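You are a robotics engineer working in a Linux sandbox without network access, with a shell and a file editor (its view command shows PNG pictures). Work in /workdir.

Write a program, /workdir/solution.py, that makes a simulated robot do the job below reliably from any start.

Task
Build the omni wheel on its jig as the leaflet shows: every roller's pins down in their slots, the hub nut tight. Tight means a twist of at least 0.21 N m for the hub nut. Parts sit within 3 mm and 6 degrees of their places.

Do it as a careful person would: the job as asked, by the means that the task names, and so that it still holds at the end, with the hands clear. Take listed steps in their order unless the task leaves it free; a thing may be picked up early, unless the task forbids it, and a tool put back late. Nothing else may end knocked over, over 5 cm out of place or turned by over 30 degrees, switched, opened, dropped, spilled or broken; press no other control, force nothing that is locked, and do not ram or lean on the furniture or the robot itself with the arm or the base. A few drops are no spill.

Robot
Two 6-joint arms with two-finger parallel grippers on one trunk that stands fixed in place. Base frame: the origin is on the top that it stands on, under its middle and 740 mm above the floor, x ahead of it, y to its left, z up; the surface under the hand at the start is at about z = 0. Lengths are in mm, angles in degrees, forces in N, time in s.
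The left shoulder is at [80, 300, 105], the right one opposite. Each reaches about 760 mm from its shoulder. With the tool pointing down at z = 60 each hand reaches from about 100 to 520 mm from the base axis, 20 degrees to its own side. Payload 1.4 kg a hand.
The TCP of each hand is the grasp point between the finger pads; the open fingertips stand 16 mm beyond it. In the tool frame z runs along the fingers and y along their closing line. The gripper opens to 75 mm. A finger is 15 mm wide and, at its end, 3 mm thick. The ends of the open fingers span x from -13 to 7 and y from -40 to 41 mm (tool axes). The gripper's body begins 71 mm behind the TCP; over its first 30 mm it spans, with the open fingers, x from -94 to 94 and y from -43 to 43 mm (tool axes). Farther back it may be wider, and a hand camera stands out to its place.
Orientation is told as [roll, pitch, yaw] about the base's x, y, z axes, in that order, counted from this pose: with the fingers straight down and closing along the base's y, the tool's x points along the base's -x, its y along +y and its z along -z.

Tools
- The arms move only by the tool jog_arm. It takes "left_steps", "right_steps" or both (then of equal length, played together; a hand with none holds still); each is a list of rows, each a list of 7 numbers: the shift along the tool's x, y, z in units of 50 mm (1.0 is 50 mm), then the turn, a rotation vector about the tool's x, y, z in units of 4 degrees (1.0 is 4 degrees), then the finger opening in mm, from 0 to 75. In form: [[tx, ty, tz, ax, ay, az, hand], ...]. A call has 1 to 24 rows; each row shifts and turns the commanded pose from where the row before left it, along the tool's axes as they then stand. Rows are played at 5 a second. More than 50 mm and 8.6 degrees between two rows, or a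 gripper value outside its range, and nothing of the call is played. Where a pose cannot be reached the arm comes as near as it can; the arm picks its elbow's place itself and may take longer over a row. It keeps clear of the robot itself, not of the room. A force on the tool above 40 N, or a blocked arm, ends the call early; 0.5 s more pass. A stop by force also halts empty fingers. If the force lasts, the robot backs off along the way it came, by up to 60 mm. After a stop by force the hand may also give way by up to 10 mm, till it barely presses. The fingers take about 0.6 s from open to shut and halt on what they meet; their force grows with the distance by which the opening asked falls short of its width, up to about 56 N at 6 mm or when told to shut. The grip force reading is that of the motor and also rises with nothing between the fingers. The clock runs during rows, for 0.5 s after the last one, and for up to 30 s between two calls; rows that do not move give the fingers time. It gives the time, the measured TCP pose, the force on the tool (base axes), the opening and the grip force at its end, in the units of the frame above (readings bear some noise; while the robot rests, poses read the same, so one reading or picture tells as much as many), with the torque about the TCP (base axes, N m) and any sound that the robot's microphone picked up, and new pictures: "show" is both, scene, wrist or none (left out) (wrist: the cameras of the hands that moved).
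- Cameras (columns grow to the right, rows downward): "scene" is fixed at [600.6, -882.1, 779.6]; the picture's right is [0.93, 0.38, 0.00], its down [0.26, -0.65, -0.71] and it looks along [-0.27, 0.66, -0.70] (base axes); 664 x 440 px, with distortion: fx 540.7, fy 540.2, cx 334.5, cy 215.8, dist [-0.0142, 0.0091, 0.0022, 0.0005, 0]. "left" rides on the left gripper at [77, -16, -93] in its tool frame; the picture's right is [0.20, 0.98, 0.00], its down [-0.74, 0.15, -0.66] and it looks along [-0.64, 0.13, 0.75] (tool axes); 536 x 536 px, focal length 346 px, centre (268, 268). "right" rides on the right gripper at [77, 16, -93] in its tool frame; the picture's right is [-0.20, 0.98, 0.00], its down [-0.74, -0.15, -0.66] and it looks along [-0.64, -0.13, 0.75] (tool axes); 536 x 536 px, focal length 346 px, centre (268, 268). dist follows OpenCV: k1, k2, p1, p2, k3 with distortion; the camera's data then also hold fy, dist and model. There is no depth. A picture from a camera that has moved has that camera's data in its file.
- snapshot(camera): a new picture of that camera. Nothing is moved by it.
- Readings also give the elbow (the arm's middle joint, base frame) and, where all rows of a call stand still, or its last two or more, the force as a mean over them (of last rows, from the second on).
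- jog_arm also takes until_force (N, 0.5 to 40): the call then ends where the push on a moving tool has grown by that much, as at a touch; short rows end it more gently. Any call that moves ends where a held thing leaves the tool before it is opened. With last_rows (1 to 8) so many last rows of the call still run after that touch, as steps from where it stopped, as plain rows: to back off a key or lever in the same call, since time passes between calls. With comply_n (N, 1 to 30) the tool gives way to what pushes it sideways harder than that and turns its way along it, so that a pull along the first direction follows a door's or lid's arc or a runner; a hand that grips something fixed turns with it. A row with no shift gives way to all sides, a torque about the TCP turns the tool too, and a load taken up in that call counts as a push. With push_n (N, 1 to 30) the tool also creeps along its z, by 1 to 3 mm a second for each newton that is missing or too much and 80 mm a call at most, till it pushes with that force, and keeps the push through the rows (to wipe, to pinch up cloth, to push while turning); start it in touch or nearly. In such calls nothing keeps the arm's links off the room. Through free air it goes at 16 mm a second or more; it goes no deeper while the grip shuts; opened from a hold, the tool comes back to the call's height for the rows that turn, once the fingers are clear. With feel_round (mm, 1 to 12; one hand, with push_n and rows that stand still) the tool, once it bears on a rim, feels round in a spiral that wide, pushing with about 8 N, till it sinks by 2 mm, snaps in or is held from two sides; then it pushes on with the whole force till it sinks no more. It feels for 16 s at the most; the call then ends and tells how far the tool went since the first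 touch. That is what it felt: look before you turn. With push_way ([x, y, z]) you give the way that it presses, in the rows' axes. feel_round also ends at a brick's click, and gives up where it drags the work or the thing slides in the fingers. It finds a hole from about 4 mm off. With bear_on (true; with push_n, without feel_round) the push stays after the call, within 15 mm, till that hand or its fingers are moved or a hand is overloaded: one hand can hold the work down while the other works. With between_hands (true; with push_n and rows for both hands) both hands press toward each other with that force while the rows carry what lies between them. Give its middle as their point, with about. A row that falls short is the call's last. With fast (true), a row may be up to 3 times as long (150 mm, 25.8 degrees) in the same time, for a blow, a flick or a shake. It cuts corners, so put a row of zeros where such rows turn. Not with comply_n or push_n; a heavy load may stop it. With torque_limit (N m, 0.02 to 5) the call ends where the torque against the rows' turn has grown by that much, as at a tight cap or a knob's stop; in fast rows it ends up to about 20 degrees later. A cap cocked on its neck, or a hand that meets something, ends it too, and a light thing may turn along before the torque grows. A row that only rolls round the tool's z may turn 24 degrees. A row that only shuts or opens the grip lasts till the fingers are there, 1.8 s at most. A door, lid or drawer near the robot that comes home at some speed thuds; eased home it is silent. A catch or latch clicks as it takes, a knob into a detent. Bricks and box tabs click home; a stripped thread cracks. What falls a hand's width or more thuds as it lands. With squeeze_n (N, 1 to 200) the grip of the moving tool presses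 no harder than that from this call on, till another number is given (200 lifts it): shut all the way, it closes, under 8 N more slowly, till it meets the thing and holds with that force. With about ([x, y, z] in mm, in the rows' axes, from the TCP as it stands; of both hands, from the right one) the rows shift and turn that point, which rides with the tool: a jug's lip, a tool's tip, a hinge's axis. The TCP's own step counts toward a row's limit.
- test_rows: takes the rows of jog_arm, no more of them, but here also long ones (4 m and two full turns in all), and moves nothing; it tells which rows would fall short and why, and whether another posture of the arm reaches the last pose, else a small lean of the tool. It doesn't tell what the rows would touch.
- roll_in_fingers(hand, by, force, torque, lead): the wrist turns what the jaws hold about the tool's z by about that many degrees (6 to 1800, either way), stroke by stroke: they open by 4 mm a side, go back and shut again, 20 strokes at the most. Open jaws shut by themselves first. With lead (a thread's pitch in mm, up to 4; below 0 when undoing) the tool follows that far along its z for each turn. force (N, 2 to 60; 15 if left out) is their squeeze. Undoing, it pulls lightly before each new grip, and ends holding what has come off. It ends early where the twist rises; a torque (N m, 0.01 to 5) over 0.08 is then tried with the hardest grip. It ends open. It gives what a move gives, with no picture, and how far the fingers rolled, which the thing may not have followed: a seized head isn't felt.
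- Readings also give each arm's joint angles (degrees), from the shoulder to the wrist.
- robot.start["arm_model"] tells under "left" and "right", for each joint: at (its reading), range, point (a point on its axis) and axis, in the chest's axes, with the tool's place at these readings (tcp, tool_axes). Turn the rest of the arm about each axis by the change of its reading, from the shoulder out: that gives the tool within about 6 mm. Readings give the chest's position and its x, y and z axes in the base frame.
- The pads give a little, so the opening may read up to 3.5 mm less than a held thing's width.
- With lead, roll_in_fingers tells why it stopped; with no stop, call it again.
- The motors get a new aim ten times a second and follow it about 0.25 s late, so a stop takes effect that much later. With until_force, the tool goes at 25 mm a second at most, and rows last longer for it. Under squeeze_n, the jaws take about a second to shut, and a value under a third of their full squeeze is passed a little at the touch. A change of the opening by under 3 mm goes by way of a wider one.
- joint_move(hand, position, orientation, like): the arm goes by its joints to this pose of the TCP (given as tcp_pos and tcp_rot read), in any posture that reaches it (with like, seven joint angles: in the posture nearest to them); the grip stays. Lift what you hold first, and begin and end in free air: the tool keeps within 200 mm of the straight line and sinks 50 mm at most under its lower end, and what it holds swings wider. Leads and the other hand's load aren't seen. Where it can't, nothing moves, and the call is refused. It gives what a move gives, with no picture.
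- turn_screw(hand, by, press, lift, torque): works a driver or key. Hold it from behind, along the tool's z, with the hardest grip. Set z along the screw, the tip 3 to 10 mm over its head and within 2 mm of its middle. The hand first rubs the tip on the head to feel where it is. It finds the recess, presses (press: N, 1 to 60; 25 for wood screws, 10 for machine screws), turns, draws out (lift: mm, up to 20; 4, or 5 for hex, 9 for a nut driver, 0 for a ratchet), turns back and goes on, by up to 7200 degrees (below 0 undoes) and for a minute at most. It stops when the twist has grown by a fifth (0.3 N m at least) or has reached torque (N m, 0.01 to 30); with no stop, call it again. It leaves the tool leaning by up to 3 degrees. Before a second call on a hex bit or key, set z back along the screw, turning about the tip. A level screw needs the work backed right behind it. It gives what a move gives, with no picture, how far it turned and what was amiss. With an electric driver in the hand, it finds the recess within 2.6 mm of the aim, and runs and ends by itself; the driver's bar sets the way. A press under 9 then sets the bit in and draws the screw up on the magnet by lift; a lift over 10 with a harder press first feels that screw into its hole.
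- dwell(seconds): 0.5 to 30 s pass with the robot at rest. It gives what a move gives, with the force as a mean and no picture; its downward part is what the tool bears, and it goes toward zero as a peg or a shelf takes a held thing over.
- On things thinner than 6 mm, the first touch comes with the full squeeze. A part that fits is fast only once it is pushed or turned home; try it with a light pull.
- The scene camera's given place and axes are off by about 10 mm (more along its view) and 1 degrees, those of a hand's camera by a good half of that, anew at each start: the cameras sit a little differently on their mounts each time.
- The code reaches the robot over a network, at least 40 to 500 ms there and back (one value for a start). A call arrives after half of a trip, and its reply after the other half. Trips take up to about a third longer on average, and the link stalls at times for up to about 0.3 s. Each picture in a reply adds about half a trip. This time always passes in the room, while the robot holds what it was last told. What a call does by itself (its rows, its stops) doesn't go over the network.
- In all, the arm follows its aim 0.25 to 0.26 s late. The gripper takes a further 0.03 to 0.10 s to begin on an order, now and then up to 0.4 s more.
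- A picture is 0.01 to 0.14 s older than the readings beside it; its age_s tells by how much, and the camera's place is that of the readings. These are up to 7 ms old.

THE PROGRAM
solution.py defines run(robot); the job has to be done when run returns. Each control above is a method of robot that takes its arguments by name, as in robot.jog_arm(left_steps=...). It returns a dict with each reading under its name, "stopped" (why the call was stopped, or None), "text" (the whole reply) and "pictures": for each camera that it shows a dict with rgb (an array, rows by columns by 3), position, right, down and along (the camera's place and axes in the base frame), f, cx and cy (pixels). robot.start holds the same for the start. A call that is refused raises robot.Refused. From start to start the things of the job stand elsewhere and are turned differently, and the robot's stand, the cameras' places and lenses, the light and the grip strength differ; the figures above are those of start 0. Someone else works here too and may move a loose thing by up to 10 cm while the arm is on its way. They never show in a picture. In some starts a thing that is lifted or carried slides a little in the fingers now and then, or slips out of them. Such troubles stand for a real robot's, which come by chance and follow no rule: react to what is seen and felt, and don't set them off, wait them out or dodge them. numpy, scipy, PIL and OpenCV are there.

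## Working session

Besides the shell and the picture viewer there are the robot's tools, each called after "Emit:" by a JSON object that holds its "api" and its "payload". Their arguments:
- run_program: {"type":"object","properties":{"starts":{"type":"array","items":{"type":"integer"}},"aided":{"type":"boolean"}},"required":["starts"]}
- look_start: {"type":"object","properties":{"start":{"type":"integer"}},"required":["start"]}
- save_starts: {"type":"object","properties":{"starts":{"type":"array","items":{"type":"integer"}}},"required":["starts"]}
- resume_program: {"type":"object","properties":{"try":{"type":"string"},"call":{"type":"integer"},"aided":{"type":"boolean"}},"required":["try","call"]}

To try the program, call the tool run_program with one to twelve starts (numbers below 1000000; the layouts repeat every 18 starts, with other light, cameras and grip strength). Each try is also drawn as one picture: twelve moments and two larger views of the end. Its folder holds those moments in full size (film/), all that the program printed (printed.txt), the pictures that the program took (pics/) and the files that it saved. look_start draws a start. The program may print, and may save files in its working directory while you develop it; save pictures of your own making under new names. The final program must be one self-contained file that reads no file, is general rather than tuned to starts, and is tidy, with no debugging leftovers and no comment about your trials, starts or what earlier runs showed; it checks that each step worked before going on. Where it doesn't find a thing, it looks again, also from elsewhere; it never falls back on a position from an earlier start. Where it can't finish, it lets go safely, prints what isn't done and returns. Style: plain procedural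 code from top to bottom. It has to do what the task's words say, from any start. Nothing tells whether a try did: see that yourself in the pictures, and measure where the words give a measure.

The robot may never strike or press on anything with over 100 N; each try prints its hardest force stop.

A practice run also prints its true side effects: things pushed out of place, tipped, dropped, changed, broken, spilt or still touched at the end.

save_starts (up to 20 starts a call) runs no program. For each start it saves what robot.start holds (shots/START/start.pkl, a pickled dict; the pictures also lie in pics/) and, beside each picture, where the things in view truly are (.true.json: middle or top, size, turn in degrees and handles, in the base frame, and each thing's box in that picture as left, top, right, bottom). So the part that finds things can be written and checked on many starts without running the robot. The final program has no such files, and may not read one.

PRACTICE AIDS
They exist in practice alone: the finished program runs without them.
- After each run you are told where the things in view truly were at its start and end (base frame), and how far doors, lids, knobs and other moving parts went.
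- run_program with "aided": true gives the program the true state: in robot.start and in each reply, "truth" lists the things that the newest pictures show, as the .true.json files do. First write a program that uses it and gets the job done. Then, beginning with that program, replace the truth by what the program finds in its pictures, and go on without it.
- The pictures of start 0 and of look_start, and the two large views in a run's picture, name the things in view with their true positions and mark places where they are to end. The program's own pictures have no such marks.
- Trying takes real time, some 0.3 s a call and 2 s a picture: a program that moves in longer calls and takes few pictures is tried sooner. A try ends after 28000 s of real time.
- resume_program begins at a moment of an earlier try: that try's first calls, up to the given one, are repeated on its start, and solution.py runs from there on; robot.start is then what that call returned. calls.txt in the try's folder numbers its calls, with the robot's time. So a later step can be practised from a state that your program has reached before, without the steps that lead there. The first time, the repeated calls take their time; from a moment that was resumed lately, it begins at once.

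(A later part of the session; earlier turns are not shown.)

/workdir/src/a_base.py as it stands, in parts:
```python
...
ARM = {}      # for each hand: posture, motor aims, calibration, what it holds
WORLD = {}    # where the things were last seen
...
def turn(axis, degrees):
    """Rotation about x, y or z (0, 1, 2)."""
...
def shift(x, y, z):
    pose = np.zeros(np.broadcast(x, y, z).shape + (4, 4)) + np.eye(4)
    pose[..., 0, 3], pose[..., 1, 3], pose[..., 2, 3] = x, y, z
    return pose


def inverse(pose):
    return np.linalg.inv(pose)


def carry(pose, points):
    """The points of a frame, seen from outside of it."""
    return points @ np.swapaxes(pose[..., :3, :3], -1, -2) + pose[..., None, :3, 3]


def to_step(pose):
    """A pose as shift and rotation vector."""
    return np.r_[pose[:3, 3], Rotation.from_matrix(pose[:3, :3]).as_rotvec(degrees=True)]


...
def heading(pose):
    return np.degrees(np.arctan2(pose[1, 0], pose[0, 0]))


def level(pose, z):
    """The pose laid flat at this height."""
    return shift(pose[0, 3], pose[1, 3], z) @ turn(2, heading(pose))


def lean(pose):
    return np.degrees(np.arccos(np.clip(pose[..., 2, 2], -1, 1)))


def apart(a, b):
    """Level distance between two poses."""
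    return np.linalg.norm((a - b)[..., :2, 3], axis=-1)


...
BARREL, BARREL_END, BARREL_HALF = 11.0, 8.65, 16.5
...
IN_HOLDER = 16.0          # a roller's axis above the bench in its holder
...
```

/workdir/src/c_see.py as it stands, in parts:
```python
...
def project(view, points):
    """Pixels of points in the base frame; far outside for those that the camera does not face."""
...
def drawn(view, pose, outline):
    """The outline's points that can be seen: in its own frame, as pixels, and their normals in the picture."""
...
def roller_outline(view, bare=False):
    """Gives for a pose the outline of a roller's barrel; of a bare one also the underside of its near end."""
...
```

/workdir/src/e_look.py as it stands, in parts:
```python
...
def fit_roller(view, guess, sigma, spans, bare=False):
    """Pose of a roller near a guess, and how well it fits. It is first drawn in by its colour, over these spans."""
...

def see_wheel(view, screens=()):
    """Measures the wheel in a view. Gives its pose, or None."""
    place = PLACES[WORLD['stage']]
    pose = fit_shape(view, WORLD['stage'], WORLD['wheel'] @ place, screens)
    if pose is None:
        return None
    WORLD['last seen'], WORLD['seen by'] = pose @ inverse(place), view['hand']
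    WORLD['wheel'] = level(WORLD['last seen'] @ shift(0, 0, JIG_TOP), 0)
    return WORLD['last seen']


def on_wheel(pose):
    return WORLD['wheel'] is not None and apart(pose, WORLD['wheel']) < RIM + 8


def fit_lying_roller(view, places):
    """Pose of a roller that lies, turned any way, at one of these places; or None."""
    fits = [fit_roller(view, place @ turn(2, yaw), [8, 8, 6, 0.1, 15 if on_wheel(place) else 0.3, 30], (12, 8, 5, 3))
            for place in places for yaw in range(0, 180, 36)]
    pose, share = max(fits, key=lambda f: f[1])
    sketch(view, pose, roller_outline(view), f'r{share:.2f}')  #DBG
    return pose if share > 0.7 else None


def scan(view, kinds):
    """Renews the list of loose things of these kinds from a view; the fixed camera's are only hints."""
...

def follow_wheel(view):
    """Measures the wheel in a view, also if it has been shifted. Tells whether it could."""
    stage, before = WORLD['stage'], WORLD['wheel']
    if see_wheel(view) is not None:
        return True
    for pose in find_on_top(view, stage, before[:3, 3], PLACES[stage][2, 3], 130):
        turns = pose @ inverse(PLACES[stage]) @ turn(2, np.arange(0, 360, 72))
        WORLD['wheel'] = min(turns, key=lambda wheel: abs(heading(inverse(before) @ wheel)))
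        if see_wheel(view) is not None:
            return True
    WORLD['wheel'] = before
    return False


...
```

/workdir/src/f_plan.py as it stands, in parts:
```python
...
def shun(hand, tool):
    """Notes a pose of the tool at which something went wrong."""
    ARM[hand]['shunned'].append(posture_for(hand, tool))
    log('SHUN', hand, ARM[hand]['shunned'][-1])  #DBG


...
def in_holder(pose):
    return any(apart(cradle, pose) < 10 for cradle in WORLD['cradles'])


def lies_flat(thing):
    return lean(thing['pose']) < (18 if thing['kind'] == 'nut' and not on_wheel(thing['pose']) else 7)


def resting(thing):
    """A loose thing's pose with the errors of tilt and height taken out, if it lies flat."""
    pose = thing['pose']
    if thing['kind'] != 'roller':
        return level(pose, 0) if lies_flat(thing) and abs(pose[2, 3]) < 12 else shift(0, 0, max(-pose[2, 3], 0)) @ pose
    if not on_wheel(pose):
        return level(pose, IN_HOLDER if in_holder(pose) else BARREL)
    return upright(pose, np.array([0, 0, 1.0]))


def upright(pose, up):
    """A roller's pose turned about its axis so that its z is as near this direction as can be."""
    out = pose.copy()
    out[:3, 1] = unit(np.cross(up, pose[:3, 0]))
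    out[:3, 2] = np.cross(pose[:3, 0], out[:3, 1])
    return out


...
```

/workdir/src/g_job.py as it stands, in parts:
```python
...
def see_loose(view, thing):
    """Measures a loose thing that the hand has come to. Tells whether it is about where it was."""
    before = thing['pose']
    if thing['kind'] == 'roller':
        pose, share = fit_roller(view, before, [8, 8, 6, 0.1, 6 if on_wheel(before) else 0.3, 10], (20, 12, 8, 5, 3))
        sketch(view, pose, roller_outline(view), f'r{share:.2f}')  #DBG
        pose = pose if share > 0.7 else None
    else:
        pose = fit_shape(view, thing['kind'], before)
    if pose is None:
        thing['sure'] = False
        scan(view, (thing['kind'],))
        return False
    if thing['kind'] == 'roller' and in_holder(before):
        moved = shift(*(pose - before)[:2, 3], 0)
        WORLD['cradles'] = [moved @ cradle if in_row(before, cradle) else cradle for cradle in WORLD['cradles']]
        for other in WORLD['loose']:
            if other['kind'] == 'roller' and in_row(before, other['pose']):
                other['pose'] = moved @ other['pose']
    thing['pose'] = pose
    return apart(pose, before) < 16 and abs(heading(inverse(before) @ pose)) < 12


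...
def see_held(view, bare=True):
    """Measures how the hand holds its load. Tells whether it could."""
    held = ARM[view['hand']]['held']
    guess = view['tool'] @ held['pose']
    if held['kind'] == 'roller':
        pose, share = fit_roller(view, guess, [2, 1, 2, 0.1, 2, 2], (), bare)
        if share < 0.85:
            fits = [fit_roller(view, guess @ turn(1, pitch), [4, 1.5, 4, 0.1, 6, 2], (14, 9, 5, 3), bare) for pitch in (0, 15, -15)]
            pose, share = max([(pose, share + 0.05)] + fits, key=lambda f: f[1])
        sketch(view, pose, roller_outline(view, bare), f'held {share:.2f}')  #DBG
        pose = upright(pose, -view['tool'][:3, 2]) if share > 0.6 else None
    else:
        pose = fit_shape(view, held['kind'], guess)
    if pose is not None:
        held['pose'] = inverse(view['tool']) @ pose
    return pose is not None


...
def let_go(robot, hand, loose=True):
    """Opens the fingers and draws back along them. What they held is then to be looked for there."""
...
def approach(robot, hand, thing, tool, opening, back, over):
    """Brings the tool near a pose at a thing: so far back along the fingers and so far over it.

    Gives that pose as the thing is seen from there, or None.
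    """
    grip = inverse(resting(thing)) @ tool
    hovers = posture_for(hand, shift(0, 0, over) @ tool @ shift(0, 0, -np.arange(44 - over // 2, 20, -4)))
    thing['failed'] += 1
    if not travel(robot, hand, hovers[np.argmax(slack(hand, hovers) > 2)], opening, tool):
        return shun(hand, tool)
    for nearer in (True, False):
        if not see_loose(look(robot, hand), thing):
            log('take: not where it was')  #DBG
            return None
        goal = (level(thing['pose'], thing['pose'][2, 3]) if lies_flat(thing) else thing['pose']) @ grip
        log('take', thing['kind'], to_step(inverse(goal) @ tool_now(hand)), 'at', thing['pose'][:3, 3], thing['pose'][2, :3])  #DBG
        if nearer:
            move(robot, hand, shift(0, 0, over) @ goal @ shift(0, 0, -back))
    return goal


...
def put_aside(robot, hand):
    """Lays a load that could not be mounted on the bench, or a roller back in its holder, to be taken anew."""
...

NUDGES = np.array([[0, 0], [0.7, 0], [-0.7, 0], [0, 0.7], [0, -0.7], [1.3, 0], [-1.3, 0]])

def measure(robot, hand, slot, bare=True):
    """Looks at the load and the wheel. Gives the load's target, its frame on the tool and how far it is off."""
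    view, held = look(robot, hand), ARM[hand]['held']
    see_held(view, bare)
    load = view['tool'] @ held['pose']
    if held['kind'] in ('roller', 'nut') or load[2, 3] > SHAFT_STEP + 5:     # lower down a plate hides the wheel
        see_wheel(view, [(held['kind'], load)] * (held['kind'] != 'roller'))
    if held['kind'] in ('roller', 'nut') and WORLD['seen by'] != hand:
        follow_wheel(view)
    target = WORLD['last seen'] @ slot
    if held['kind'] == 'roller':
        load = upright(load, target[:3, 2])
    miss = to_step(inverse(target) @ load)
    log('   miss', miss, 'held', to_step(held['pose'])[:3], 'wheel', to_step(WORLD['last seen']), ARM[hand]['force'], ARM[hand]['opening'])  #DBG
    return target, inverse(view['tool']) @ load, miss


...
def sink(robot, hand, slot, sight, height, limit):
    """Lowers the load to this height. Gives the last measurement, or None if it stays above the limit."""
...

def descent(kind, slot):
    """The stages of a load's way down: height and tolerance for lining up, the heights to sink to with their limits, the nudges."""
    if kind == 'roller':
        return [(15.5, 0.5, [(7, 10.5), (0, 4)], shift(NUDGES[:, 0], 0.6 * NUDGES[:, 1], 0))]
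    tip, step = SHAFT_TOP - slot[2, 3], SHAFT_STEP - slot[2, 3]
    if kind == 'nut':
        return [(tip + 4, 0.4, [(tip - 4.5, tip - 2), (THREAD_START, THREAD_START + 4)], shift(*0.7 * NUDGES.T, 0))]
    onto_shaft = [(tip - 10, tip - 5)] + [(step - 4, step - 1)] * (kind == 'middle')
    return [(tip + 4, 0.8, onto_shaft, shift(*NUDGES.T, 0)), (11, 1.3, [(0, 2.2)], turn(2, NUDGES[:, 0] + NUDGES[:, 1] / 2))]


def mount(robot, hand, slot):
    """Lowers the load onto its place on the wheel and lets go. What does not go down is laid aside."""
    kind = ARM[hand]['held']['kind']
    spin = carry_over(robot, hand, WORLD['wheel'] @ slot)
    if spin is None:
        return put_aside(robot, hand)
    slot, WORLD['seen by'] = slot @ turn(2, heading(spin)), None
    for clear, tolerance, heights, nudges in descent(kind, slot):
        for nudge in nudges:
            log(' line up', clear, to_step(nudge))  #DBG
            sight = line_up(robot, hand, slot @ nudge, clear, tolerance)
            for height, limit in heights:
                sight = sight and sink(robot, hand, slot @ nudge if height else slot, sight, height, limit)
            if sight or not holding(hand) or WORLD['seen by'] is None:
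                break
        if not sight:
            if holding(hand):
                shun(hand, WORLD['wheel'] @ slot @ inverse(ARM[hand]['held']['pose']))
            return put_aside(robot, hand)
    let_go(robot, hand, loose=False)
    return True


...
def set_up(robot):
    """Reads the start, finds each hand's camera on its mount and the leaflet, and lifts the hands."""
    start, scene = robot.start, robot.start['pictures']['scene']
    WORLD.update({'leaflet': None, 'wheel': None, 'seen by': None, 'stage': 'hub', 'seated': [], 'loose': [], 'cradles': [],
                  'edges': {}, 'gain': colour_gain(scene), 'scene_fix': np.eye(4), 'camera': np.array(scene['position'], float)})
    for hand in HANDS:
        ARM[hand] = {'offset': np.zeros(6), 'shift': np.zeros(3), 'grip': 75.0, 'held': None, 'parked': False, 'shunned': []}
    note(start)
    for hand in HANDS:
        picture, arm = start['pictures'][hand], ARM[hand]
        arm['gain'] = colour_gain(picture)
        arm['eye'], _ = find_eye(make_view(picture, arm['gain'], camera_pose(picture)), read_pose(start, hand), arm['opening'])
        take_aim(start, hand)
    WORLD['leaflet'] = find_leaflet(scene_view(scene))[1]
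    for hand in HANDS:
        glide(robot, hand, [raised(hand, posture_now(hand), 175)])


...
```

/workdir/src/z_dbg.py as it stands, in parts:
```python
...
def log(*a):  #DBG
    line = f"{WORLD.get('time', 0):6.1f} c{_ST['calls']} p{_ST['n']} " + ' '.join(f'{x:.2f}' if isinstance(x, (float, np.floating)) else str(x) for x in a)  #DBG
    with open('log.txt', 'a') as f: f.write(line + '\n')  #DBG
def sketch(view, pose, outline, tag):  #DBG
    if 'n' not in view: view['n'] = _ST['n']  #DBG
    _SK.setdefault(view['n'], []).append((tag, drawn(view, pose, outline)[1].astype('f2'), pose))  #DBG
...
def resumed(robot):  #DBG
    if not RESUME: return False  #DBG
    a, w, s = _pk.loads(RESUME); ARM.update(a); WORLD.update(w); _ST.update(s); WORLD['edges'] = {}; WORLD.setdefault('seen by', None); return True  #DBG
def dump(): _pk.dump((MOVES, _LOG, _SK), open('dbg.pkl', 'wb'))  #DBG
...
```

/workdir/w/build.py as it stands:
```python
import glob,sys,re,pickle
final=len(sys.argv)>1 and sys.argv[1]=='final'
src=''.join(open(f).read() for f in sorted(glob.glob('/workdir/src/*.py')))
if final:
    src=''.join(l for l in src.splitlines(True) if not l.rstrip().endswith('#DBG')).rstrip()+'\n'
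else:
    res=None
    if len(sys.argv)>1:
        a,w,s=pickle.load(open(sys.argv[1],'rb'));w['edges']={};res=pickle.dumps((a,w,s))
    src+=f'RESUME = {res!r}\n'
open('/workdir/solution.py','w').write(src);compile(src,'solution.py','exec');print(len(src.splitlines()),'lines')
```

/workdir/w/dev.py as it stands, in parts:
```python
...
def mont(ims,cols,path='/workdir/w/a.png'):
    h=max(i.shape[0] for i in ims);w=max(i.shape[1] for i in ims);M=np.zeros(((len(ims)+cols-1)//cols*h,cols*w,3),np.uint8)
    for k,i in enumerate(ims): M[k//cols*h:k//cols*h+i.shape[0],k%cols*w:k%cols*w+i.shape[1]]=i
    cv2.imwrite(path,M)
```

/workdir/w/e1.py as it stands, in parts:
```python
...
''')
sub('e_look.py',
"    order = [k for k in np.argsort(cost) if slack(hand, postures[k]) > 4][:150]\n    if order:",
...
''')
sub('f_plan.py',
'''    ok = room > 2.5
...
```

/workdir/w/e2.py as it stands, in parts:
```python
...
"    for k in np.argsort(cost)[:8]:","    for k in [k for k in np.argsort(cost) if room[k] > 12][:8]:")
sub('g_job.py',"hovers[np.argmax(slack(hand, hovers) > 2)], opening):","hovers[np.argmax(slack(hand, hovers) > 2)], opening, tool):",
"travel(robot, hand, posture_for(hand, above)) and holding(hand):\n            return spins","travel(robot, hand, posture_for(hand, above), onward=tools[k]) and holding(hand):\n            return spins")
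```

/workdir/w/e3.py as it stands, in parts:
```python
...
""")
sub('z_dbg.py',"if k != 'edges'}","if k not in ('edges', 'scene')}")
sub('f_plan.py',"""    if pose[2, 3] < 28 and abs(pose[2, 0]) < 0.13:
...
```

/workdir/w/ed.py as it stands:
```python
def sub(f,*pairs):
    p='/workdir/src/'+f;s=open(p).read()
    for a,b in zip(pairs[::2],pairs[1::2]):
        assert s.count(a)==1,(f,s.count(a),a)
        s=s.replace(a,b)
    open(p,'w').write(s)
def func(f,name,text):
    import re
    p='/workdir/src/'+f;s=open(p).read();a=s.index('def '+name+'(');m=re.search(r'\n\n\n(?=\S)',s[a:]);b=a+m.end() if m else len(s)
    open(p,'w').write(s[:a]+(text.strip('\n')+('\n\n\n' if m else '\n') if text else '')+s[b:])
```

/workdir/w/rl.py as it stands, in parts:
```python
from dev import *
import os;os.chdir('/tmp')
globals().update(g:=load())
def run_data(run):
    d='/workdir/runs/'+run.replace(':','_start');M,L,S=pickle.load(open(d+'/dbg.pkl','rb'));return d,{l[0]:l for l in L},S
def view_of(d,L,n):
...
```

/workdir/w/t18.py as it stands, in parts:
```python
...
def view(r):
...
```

View /workdir/w/a.png

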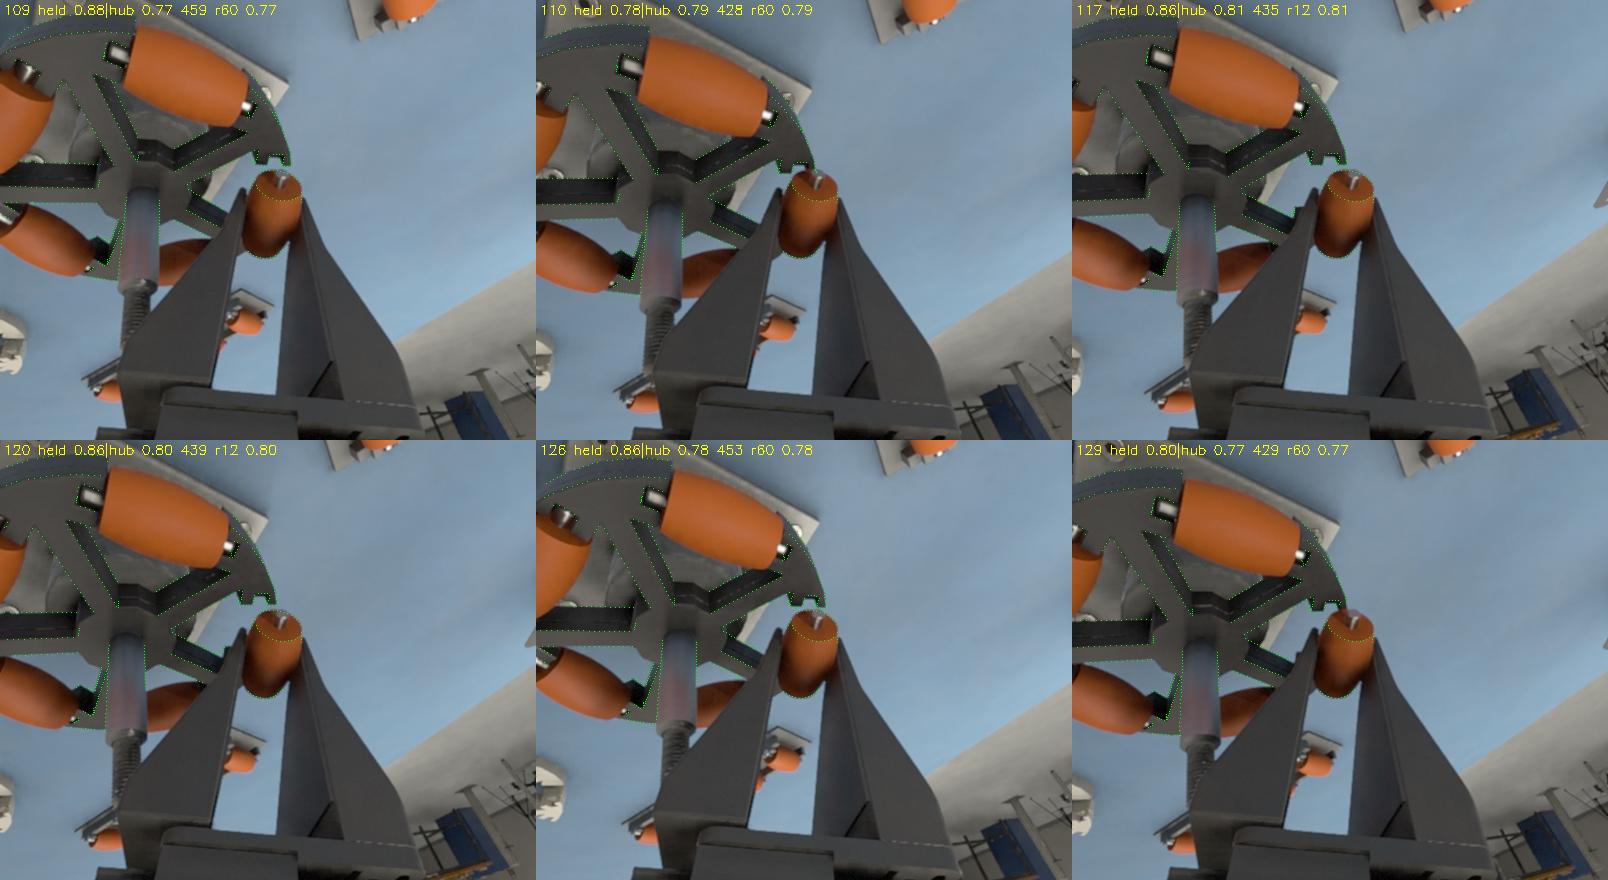

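```bash
cd /workdir/w && python3 - <<'E'
from ed import *
sub('e_look.py',
'''def see_wheel(view, screens=()):''',
'''def or_propped(view, pose, share):
    """A lying roller's fit or, if that is poor, a better one with one of its ends propped up."""
    fits = [fit_roller(view, pose @ turn(1, pitch), [8, 8, 6, 0.1, 10, 10], (12, 8, 5, 3)) for pitch in (-18, 18) if 0.2 < share < 0.8]
    return max([(pose, share)] + [(pose, better) for pose, better in fits if better > share + 0.12], key=lambda f: f[1])


def see_wheel(view, screens=()):''',
'''    pose, share = max(fits, key=lambda f: f[1])
    sketch(view, pose, roller_outline(view), f'r{share:.2f}')  #DBG''',
'''    pose, share = or_propped(view, *max(fits, key=lambda f: f[1]))
    sketch(view, pose, roller_outline(view), f'r{share:.2f}')  #DBG''',
'''def follow_wheel(view):''','''def follow_wheel(view):''')
sub('g_job.py',
'''        pose, share = fit_roller(view, before, [8, 8, 6, 0.1, 6 if on_wheel(before) else 0.3, 10], (20, 12, 8, 5, 3))
''','''        tilt = 6 if on_wheel(before) or not lies_flat(thing) else 0.3
        pose, share = or_propped(view, *fit_roller(view, before, [8, 8, 6, 0.1, tilt, 10], (20, 12, 8, 5, 3)))
''',
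'''    if thing['kind'] == 'roller' and in_holder(before):
''','''    if thing['kind'] == 'roller' and in_holder(before) and lean(pose) < 7:
''',
'''            log('take: not where it was')  #DBG
            return None
''','''            log('take: not where it was')  #DBG
            return None if thing['sure'] else shun(hand, tool)
''',
'''    load = view['tool'] @ held['pose']
    if held['kind'] in ('roller', 'nut') or''','''    load = view['tool'] @ held['pose'] @ held['unrolled']
    if held['kind'] in ('roller', 'nut') or''',
'''    if held['kind'] == 'roller':
        load = upright(load, target[:3, 2])
''','',
'''def descent(kind, slot):''','''def descent(hand, kind, slot):''',
'''        return [(15.5, 0.5, [(7, 10.5), (0, 4)], shift(NUDGES[:, 0], 0.6 * NUDGES[:, 1], 0))]
''','''        return [(15.5, 0.5, [(7, 10.5), (0, 4)], shift(ARM[hand]['lead'] + np.array([0, 0.7, -0.7, 1.4, -1.4, 0.35, -0.35]), 0, 0))]
''',
'''    slot, WORLD['seen by'] = slot @ turn(2, heading(spin)), None
    for clear, tolerance, heights, nudges in descent(kind, slot):
''','''    slot, WORLD['seen by'] = slot @ turn(2, heading(spin)), None
    ARM[hand]['held']['unrolled'] = inverse(spin) @ turn(2, heading(spin))
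    for clear, tolerance, heights, nudges in descent(hand, kind, slot):
''',
'''                sight = sight and sink(robot, hand, slot @ nudge if height else slot, sight, height, limit)
''','''                sight = sight and sink(robot, hand, slot @ nudge if height or kind == 'roller' else slot, sight, height, limit)
''',
'''            return put_aside(robot, hand)
    let_go(robot, hand, loose=False)
''','''            return put_aside(robot, hand)
    if kind == 'roller':
        ARM[hand]['lead'] = (ARM[hand]['lead'] + nudge[0, 3]) / 2
    let_go(robot, hand, loose=False)
''',
'''NUDGES = np.array''','''LEAD = 1.0                # a held roller looks farther from the camera than it is: by about so much along its axis
NUDGES = np.array''',
"""'held': None, 'parked': False, 'shunned': []}""","""'held': None, 'parked': False, 'shunned': [], 'lead': LEAD}""")
sub('f_plan.py',
'''    if not on_wheel(pose):
        return level(pose, IN_HOLDER if in_holder(pose) else BARREL)
    return upright(pose, np.array([0, 0, 1.0]))
''','''    if lies_flat(thing) and not on_wheel(pose):
        return level(pose, IN_HOLDER if in_holder(pose) else BARREL)
    return shift(0, 0, max(BARREL + 3 - pose[2, 3], 0)) @ upright(pose, np.array([0, 0, 1.0]))
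''')
E
python3 build.py; cat > t51.py <<'E'
from rl import *
np.set_printoptions(suppress=True,precision=1)
d,L,S=run_data('020:56')
for n in (307,310,313):
    v=view_of(d,L,n);scan(v,('roller',));th=[t for t in WORLD['loose'] if t['kind']=='roller'][0];print(n,to_step(th['pose']),lean(th['pose']))
    p=th['pose'];v=view_of(d,L,n+1);th=[t for t in WORLD['loose'] if t['kind']=='roller'][0];th['pose']=p
    print(see_loose(v,th),to_step(th['pose']),lean(th['pose']),g['_SK'][n+1][-1][0],g['_SK'][n][-1][0])
E
python3 t51.py
```

```text
2116 lines
307 [231.5 123.9  13.8   0.0  -0.0 118.4] 0.044726307686921034
True [227.9 123.5  21.6 -34.9  20.1 104.5] 34.67381143747081 r0.95 r0.76
310 [230.6 124.1  14.4   0.0  -0.0 115.9] 0.04340305818166489
True [228.1 124.0  21.6 -33.4  20.9 104.4] 33.93027983000108 r0.96 r0.76
313 [230.7 124.4  13.5   0.0  -0.0 115.7] 0.05052935723932509
True [228.1 123.8  21.3 -33.4  20.7 104.6] 33.87574864487598 r0.97 r0.76
```

```bash
cd /workdir/w && cat >> t51.py <<'E'
ims=[]
for n in (307,308):
  v=view_of(d,L,n);p=th['pose'];lv=level(p,p[2,3])
  for pitch in (0,-10,-20,-34,10):
    s=np.sign(p[2,0]);q,sh=fit_roller(v,lv@turn(1,s*pitch),[8,8,6,0.1,0.3,10],(12,8,5,3))
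    im=cv2.imread(f'{d}/v{n:03d}.png');im=np.uint8(255*(im/255.)**.65);c=project(v,q[None,:3,3])[0].astype(int)-55
    im=cv2.resize(im[c[1]:c[1]+110,c[0]:c[0]+110],None,fx=3,fy=3,interpolation=cv2.INTER_CUBIC)
    for u in list(drawn(v,q,roller_outline(v))[1])+list(project(v,carry(q,np.array([[-22,0,0],[22,0,0.]])))): cv2.circle(im,tuple(np.int32((u-c+.5)*3).tolist()),1,(0,255,0),-1)
    cv2.putText(im,f'{pitch} {sh:.2f} {q[:3,3]}',(3,14),0,.45,(0,255,255),1);ims.append(im)
mont(ims,5)
E
python3 t51.py >/dev/null
```

```text
(no output)
```

View /workdir/w/a.png

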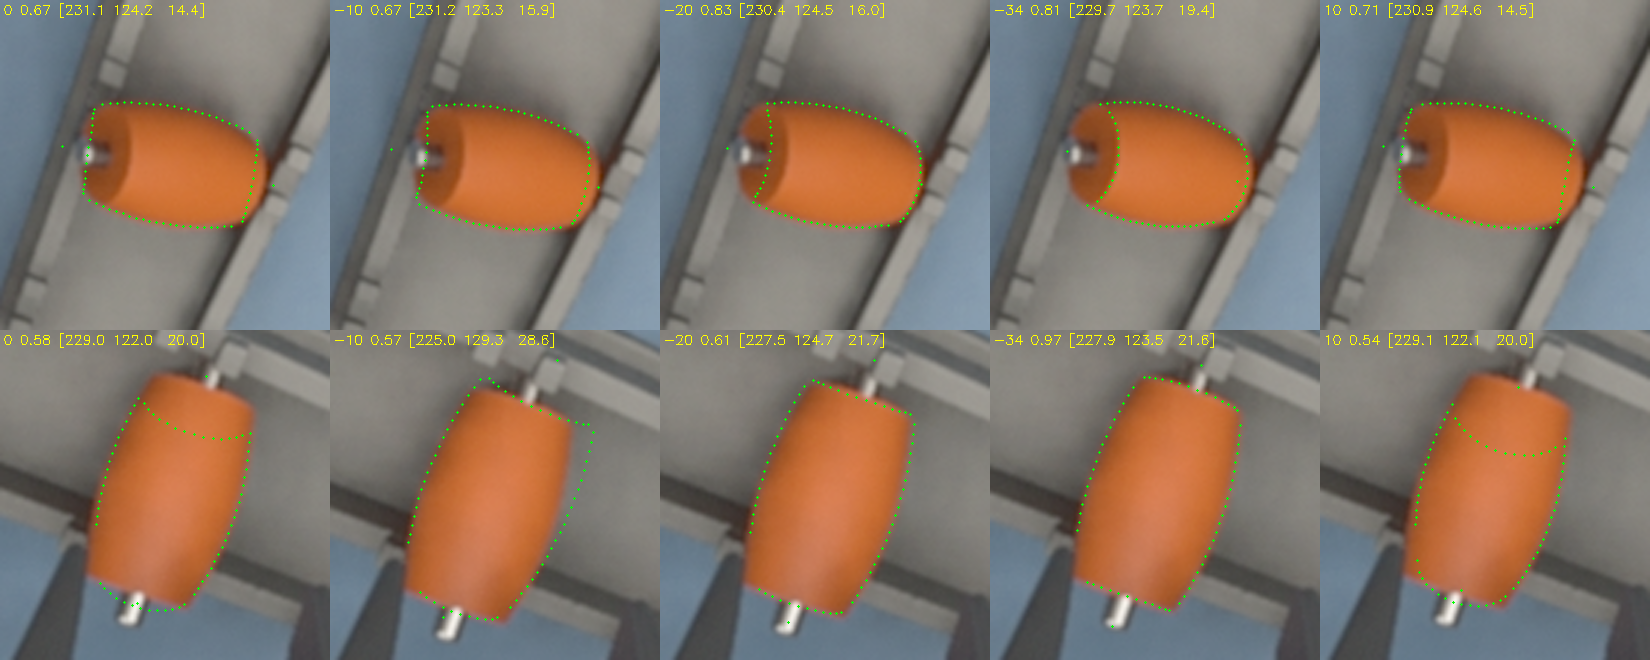

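```bash
cd /workdir/w && python3 - <<'E'
from ed import *
sub('e_look.py',
'''    fits = [fit_roller(view, pose @ turn(1, pitch), [8, 8, 6, 0.1, 10, 10], (12, 8, 5, 3)) for pitch in (-18, 18) if 0.2 < share < 0.8]
    return max([(pose, share)] + [(pose, better) for pose, better in fits if better > share + 0.12], key=lambda f: f[1])
''','''    pitches = (-36, -18, 18, 36) if 0.2 < share < 0.8 else ()
    fits = [fit_roller(view, pose @ turn(1, pitch), [8, 8, 6, 0.1, 10, 10], (12, 8, 5, 3)) for pitch in pitches]
    return max([(pose, share)] + [found for found in fits if found[1] > share + 0.12], key=lambda found: found[1])
''')
sub('g_job.py',
'''    return apart(pose, before) < 16 and abs(heading(inverse(before) @ pose)) < 12
''','''    return apart(pose, before) < 16 and abs(heading(inverse(before) @ pose)) < 12 and lean(inverse(before) @ pose) < 15
''')
sub('z_dbg.py',"WORLD.setdefault('seen by', None);","[x.setdefault('lead', LEAD) for x in a.values()];")
E
python3 build.py ../runs/020_start56/cp671.pkl; cat ../runs/020_start56/calls.txt | sed -n 670,673p | cut -c1-150
```

```text
2117 lines
670 1106.6 s jog_arm
671 1106.8 s snapshot
672 1112.7 s jog_arm
673 1113.6 s jog_arm
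```

Emit:
{"api": "resume_program", "payload": {"try": "020_start56", "call": 671}}

```text
start 56: the program ran to its end; ended at 1621 s after 242 calls; force stops 0; side effects: none; picture: runs/021_start56/film.png
truly, at the start (base frame, mm): middle spoke plate middle [606.0, 301.0, 16.0], turned -8.0 degrees; cover plate middle [315.0, 1.0, 10.0], turned -1.0 degrees; roller middle [555.0, 461.0, 16.0], turned -156.0 degrees; roller middle [513.0, 442.0, 16.0], turned -156.0 degrees; roller middle [471.0, 423.0, 16.0], turned -156.0 degrees; roller middle [429.0, 404.0, 16.0], turned -156.0 degrees; roller middle [387.0, 385.0, 16.0], turned -156.0 degrees; roller middle [266.0, 144.0, 16.0], turned -165.0 degrees; roller middle [221.0, 133.0, 16.0], turned -165.0 degrees; roller middle [177.0, 121.0, 16.0], turned -165.0 degrees; roller middle [132.0, 109.0, 16.0], turned -165.0 degrees; roller middle [88.0, 97.0, 16.0], turned -165.0 degrees; hub nut middle [345.0, -170.0, 8.0], turned 57.0 degrees; wheel hub middle [383.0, 185.0, 72.0], turned -135.0 degrees; roller holder middle [471.0, 423.0, 9.0], turned -156.0 degrees; roller holder middle [177.0, 121.0, 9.0], turned -165.0 degrees
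truly, at the end (base frame, mm): middle spoke plate middle [382.0, 184.0, 70.0], turned 6.0 degrees; cover plate middle [382.0, 182.0, 88.0], turned -66.0 degrees; roller middle [333.0, 179.0, 75.0], turned 6.0 degrees; roller middle [392.0, 232.0, 51.0], turned 78.0 degrees; roller middle [362.0, 229.0, 75.0], turned -66.0 degrees; roller middle [418.0, 216.0, 75.0], turned -138.0 degrees; roller middle [339.0, 208.0, 51.0], turned 151.0 degrees; roller middle [371.0, 136.0, 75.0], turned -103.0 degrees; roller middle [424.0, 159.0, 75.0], turned -30.0 degrees; roller middle [345.0, 151.0, 51.0], turned -138.0 degrees; roller middle [402.0, 139.0, 51.0], turned -65.0 degrees; roller middle [430.0, 189.0, 51.0], turned -173.0 degrees; hub nut middle [382.0, 184.0, 105.0], turned 54.0 degrees; roller holder middle [180.0, 115.0, 9.0], turned -165.0 degrees; leaflet middle [582.0, -36.0, 133.0], turned -133.0 degrees
The wheel is built; the nut took a twist of 0.54 N m.
```

```bash
cd /workdir && head -60 runs/021_start56/log.txt | cut -c1-200
```

```text
1106.6 c671 p305 CHECKPOINT roller14 cpu 2
1106.6 c671 p305 park left [110.0 -18.0 110.0  78.0   0.0  80.0] True
1105.0 c674 p306 travel left [-33.0  -1.0 103.0  78.0   0.0 -60.0] 1
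1110.3 c676 p307 PLAN roller 3.44 [228.2 125.6  15.0] 0
1110.3 c676 p307 travel left [-40.0 -21.0 136.0  45.0  12.0  30.0] 1
1115.5 c678 p308 take roller [  2.9   5.2 -42.7   4.8   4.6  -0.2] at [229.4 121.8  20.4] [-0.5 -0.1  0.8]
1117.8 c680 p309 take: not where it was
1117.8 c680 p309 SHUN left [-42.3 -14.1 140.8  32.4  11.6  27.7]
1117.8 c680 p309 CHECKPOINT roller14 cpu 3
1117.8 c680 p309 PLAN roller 2.13 [229.9 119.9  20.9] 0
1117.8 c680 p309 travel left [-48.0 -37.0 148.0  34.0   2.0  21.0] 1
1120.0 c681 p309 STOP None ['left hand out of reach, approached as far as the arm can'] 29.60 [0.2 0.8 1.5]
1120.0 c682 p310 take roller [ -1.2   4.9 -40.8   5.3   0.2  -0.0] at [229.5 120.0  21.8] [-0.5 -0.1  0.8]
1122.3 c684 p311 take roller [  7.4  -3.1 -20.1   0.4   3.3   0.7] at [230.9 118.7  22.7] [-0.6 -0.1  0.8]
1131.6 c689 p311 take settled [-0.3  0.8 -0.4 -0.2 -0.6 -0.1] [-52.7 -30.2 155.3  15.8  -4.5  17.0]
1135.1 c692 p312 held 21.20 [ 2.5 -0.5  0.6  0.1 10.6 -1.0]
1135.1 c692 p312 travel left [-21.0  30.0  69.0  82.0 -11.0 -80.0] 2
1140.8 c693 p312  line up 15.50 [1.0 0.0 0.0 0.0 0.0 0.0]
1140.8 c694 p313    miss [  7.7   7.5  11.0   0.3 -21.5  -5.4] held [-10.2   1.2  19.0] wheel [383.0 178.9   0.1  -0.3  -0.2   5.2] [ 0.8 -0.2 -0.3] 21.20
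1144.0 c696 p314    miss [ 0.8  1.1 13.2 -0.2 -3.6 -2.0] held [-9.0  0.9 17.9] wheel [381.5 178.9   0.5  -0.5   0.2   5.1] [-0.8  0.3 -1.5] 21.20
1146.4 c698 p315    miss [ 1.0  1.1 12.7  0.2 -2.4 -1.1] held [-9.1  0.9 18.0] wheel [382.0 179.4   0.8  -0.5   0.1   5.4] [ 0.7 -1.0  0.6] 21.20
1149.8 c700 p316    miss [-0.2  0.2 14.2  0.0 -1.4 -0.2] held [-8.6  0.8 17.5] wheel [381.6 179.0   0.2  -0.4   0.2   5.3] [ 0.7 -1.1 -0.7] 21.20
1153.1 c701 p316   sink 7 1
1153.1 c702 p317    miss [-1.3  2.7  5.0  1.8 -1.6  0.2] held [-8.3  0.8 16.7] wheel [381.9 179.2   0.5  -0.2   0.0   5.1] [ 0.1 -0.3  0.7] 21.20
1156.5 c703 p317   sink 0 1
1156.5 c704 p318    miss [-7.0  0.7 11.5  1.5  6.1 -1.4] held [-2.1  0.1 10.2] wheel [382.6 179.4  -0.5  -0.1  -0.1   5.2] [0.9 0.1 2.5] 21.20
1159.7 c705 p318   sink 0 1.50
1159.7 c706 p319    miss [-10.1  -0.8  16.6   0.6  11.1  -1.0] held [ 2.0 -0.6  5.6] wheel [382.6 180.5  -0.5   1.3   0.4   5.9] [ 0.6 -0.5  4.0] 21.20
1164.1 c707 p319   sink 0 2
1164.1 c708 p320    miss [-8.6 -1.2 12.8 -2.4  4.8  0.7] held [ 0.8 -0.2  7.4] wheel [382.6 180.5  -0.5   1.3   0.4   5.9] [-0.8 -0.7  5.6] 21.20
1164.1 c708 p320  line up 15.50 [1.7 0.0 0.0 0.0 0.0 0.0]
1164.1 c709 p321    miss [-4.7  1.2  9.3 -4.1 10.8  6.0] held [-4.9 -0.0 11.8] wheel [381.7 180.8  -0.4   2.0   1.7   6.8] [-0.8 -0.7  5.6] 21.20
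1167.7 c711 p322    miss [ 1.7 -0.7 10.1  2.9 -1.2 -0.4] held [-6.6  0.2 13.8] wheel [382.5 179.2  -0.1  -0.2  -0.1   7.1] [ 0.1  1.2 -0.8] 21.20
1170.0 c713 p323    miss [-0.7  2.4 11.9  0.5 -0.2 -0.2] held [-6.8  0.3 13.9] wheel [383.1 179.7   0.3  -0.3  -0.2   7.0] [-0.5  0.8 -1.0] 21.20
1173.3 c715 p324    miss [-0.1  0.3 16.8 -0.6 -0.5  0.2] held [-6.7  0.2 13.8] wheel [383.4 178.7   0.1  -0.4  -0.2   6.9] [-0.2 -0.5 -0.1] 21.20
1176.7 c716 p324   sink 7 1
1176.7 c717 p325    miss [-1.5  0.3  6.4  0.8  0.3  0.3] held [-5.2 -0.0 12.3] wheel [383.6 178.8   0.2  -0.4  -0.2   7.0] [1.0 0.3 1.1] 21.20
1180.0 c718 p325   sink 0 1
1180.0 c719 p326    miss [-2.4 -0.1  1.9  1.5  0.9  0.4] held [-3.8 -0.2 10.7] wheel [383.3 179.1  -0.5  -0.2  -0.2   6.8] [-0.5 -0.1  1.5] 21.20
1185.1 c722 p327 SEATED [1.0 0.5 0.4 0.0 0.2 1.2] 0.92
1185.1 c722 p327 travel left [ -8.0   2.0  99.0  71.0   2.0 -95.0] 3
1188.7 c724 p328 SEATED [ 0.2 -0.6 -0.6  0.0 -0.2 -0.0] 0.65
1188.7 c724 p328 SEATED [-0.6 -0.2 -0.3 -0.0 -0.2  0.5] 0.76
1188.7 c724 p328 SEATED [-1.1 -0.2 -1.7 -0.0  1.5 -0.7] 0.94
1188.7 c724 p328 SEATED [ 0.0 -0.4  4.2  0.0 -3.7 -0.6] 0.93
1188.7 c724 p328 SEATED [ 1.4 -0.5 -1.9  0.0 -1.8  0.5] 0.97
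1188.7 c724 p328 STRAYS roller [array([-15.1, -46.8,  78.5,  -0.3,  -4.5, -18.8])]
1188.7 c724 p328 travel left [-20.0   8.0  82.0  74.0   0.0   1.0] 2
1193.9 c726 p329 SEATED [-0.6 -0.6 -0.6 -0.0 -0.4 -0.4] 0.75
1193.9 c726 p329 SEATED [-2.1  0.9 -2.1 -0.0  0.5  0.2] 0.99
1193.9 c726 p329 SEATED [-0.1  1.0 -0.4 -0.0  0.4  0.1] 0.90
1193.9 c726 p329 SEATED [ 1.0 -0.4 -1.5 -0.0  0.0 -0.1] 0.88
1193.9 c726 p329 SEATED [ 0.4 -0.1  0.1  0.0 -0.9  0.9] 0.64
1193.9 c726 p329 STRAYS roller []
1193.9 c726 p329 CHECKPOINT cover cpu 8
1193.9 c726 p329 travel left [-40.0  13.0  93.0  67.0   1.0 -99.0] 1
1198.3 c728 p330 PLAN cover 0.00 [315.3  -7.6   5.7] 0
1198.3 c728 p330 travel left [-52.0  40.0  62.0  78.0  -0.0  20.0] 1
1204.2 c730 p331 take cover [ -2.9   0.9 -43.1   0.1   0.1  -0.1] at [313.6  -4.3   4.8] [-0.0 -0.0  1.0]
1206.7 c732 p332 take cover [ 0.3 -0.3 -8.3  0.1  0.3  0.2] at [314.4  -4.2   4.5] [-0.0 -0.0  1.0]
```

```bash
cd /workdir; ls; wc -l src/*.py; python3 w/build.py; wc solution.py; ls runs | tail -20
```

```text
pics
runs
shots
solution.py
src
start0
w
   212 src/a_base.py
   222 src/b_space.py
   384 src/c_see.py
   167 src/d_move.py
   361 src/e_look.py
   186 src/f_plan.py
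   542 src/g_job.py
    42 src/z_dbg.py
  2116 total
2117 lines
  2117  14289 108304 solution.py
019_start44
019_start46
019_start47
019_start48
019_start51
019_start52
019_start54
020_start55
020_start56
020_start57
020_start59
020_start60
020_start61
020_start63
020_start67
020_start68
020_start69
020_start70
020_start71
021_start56
```

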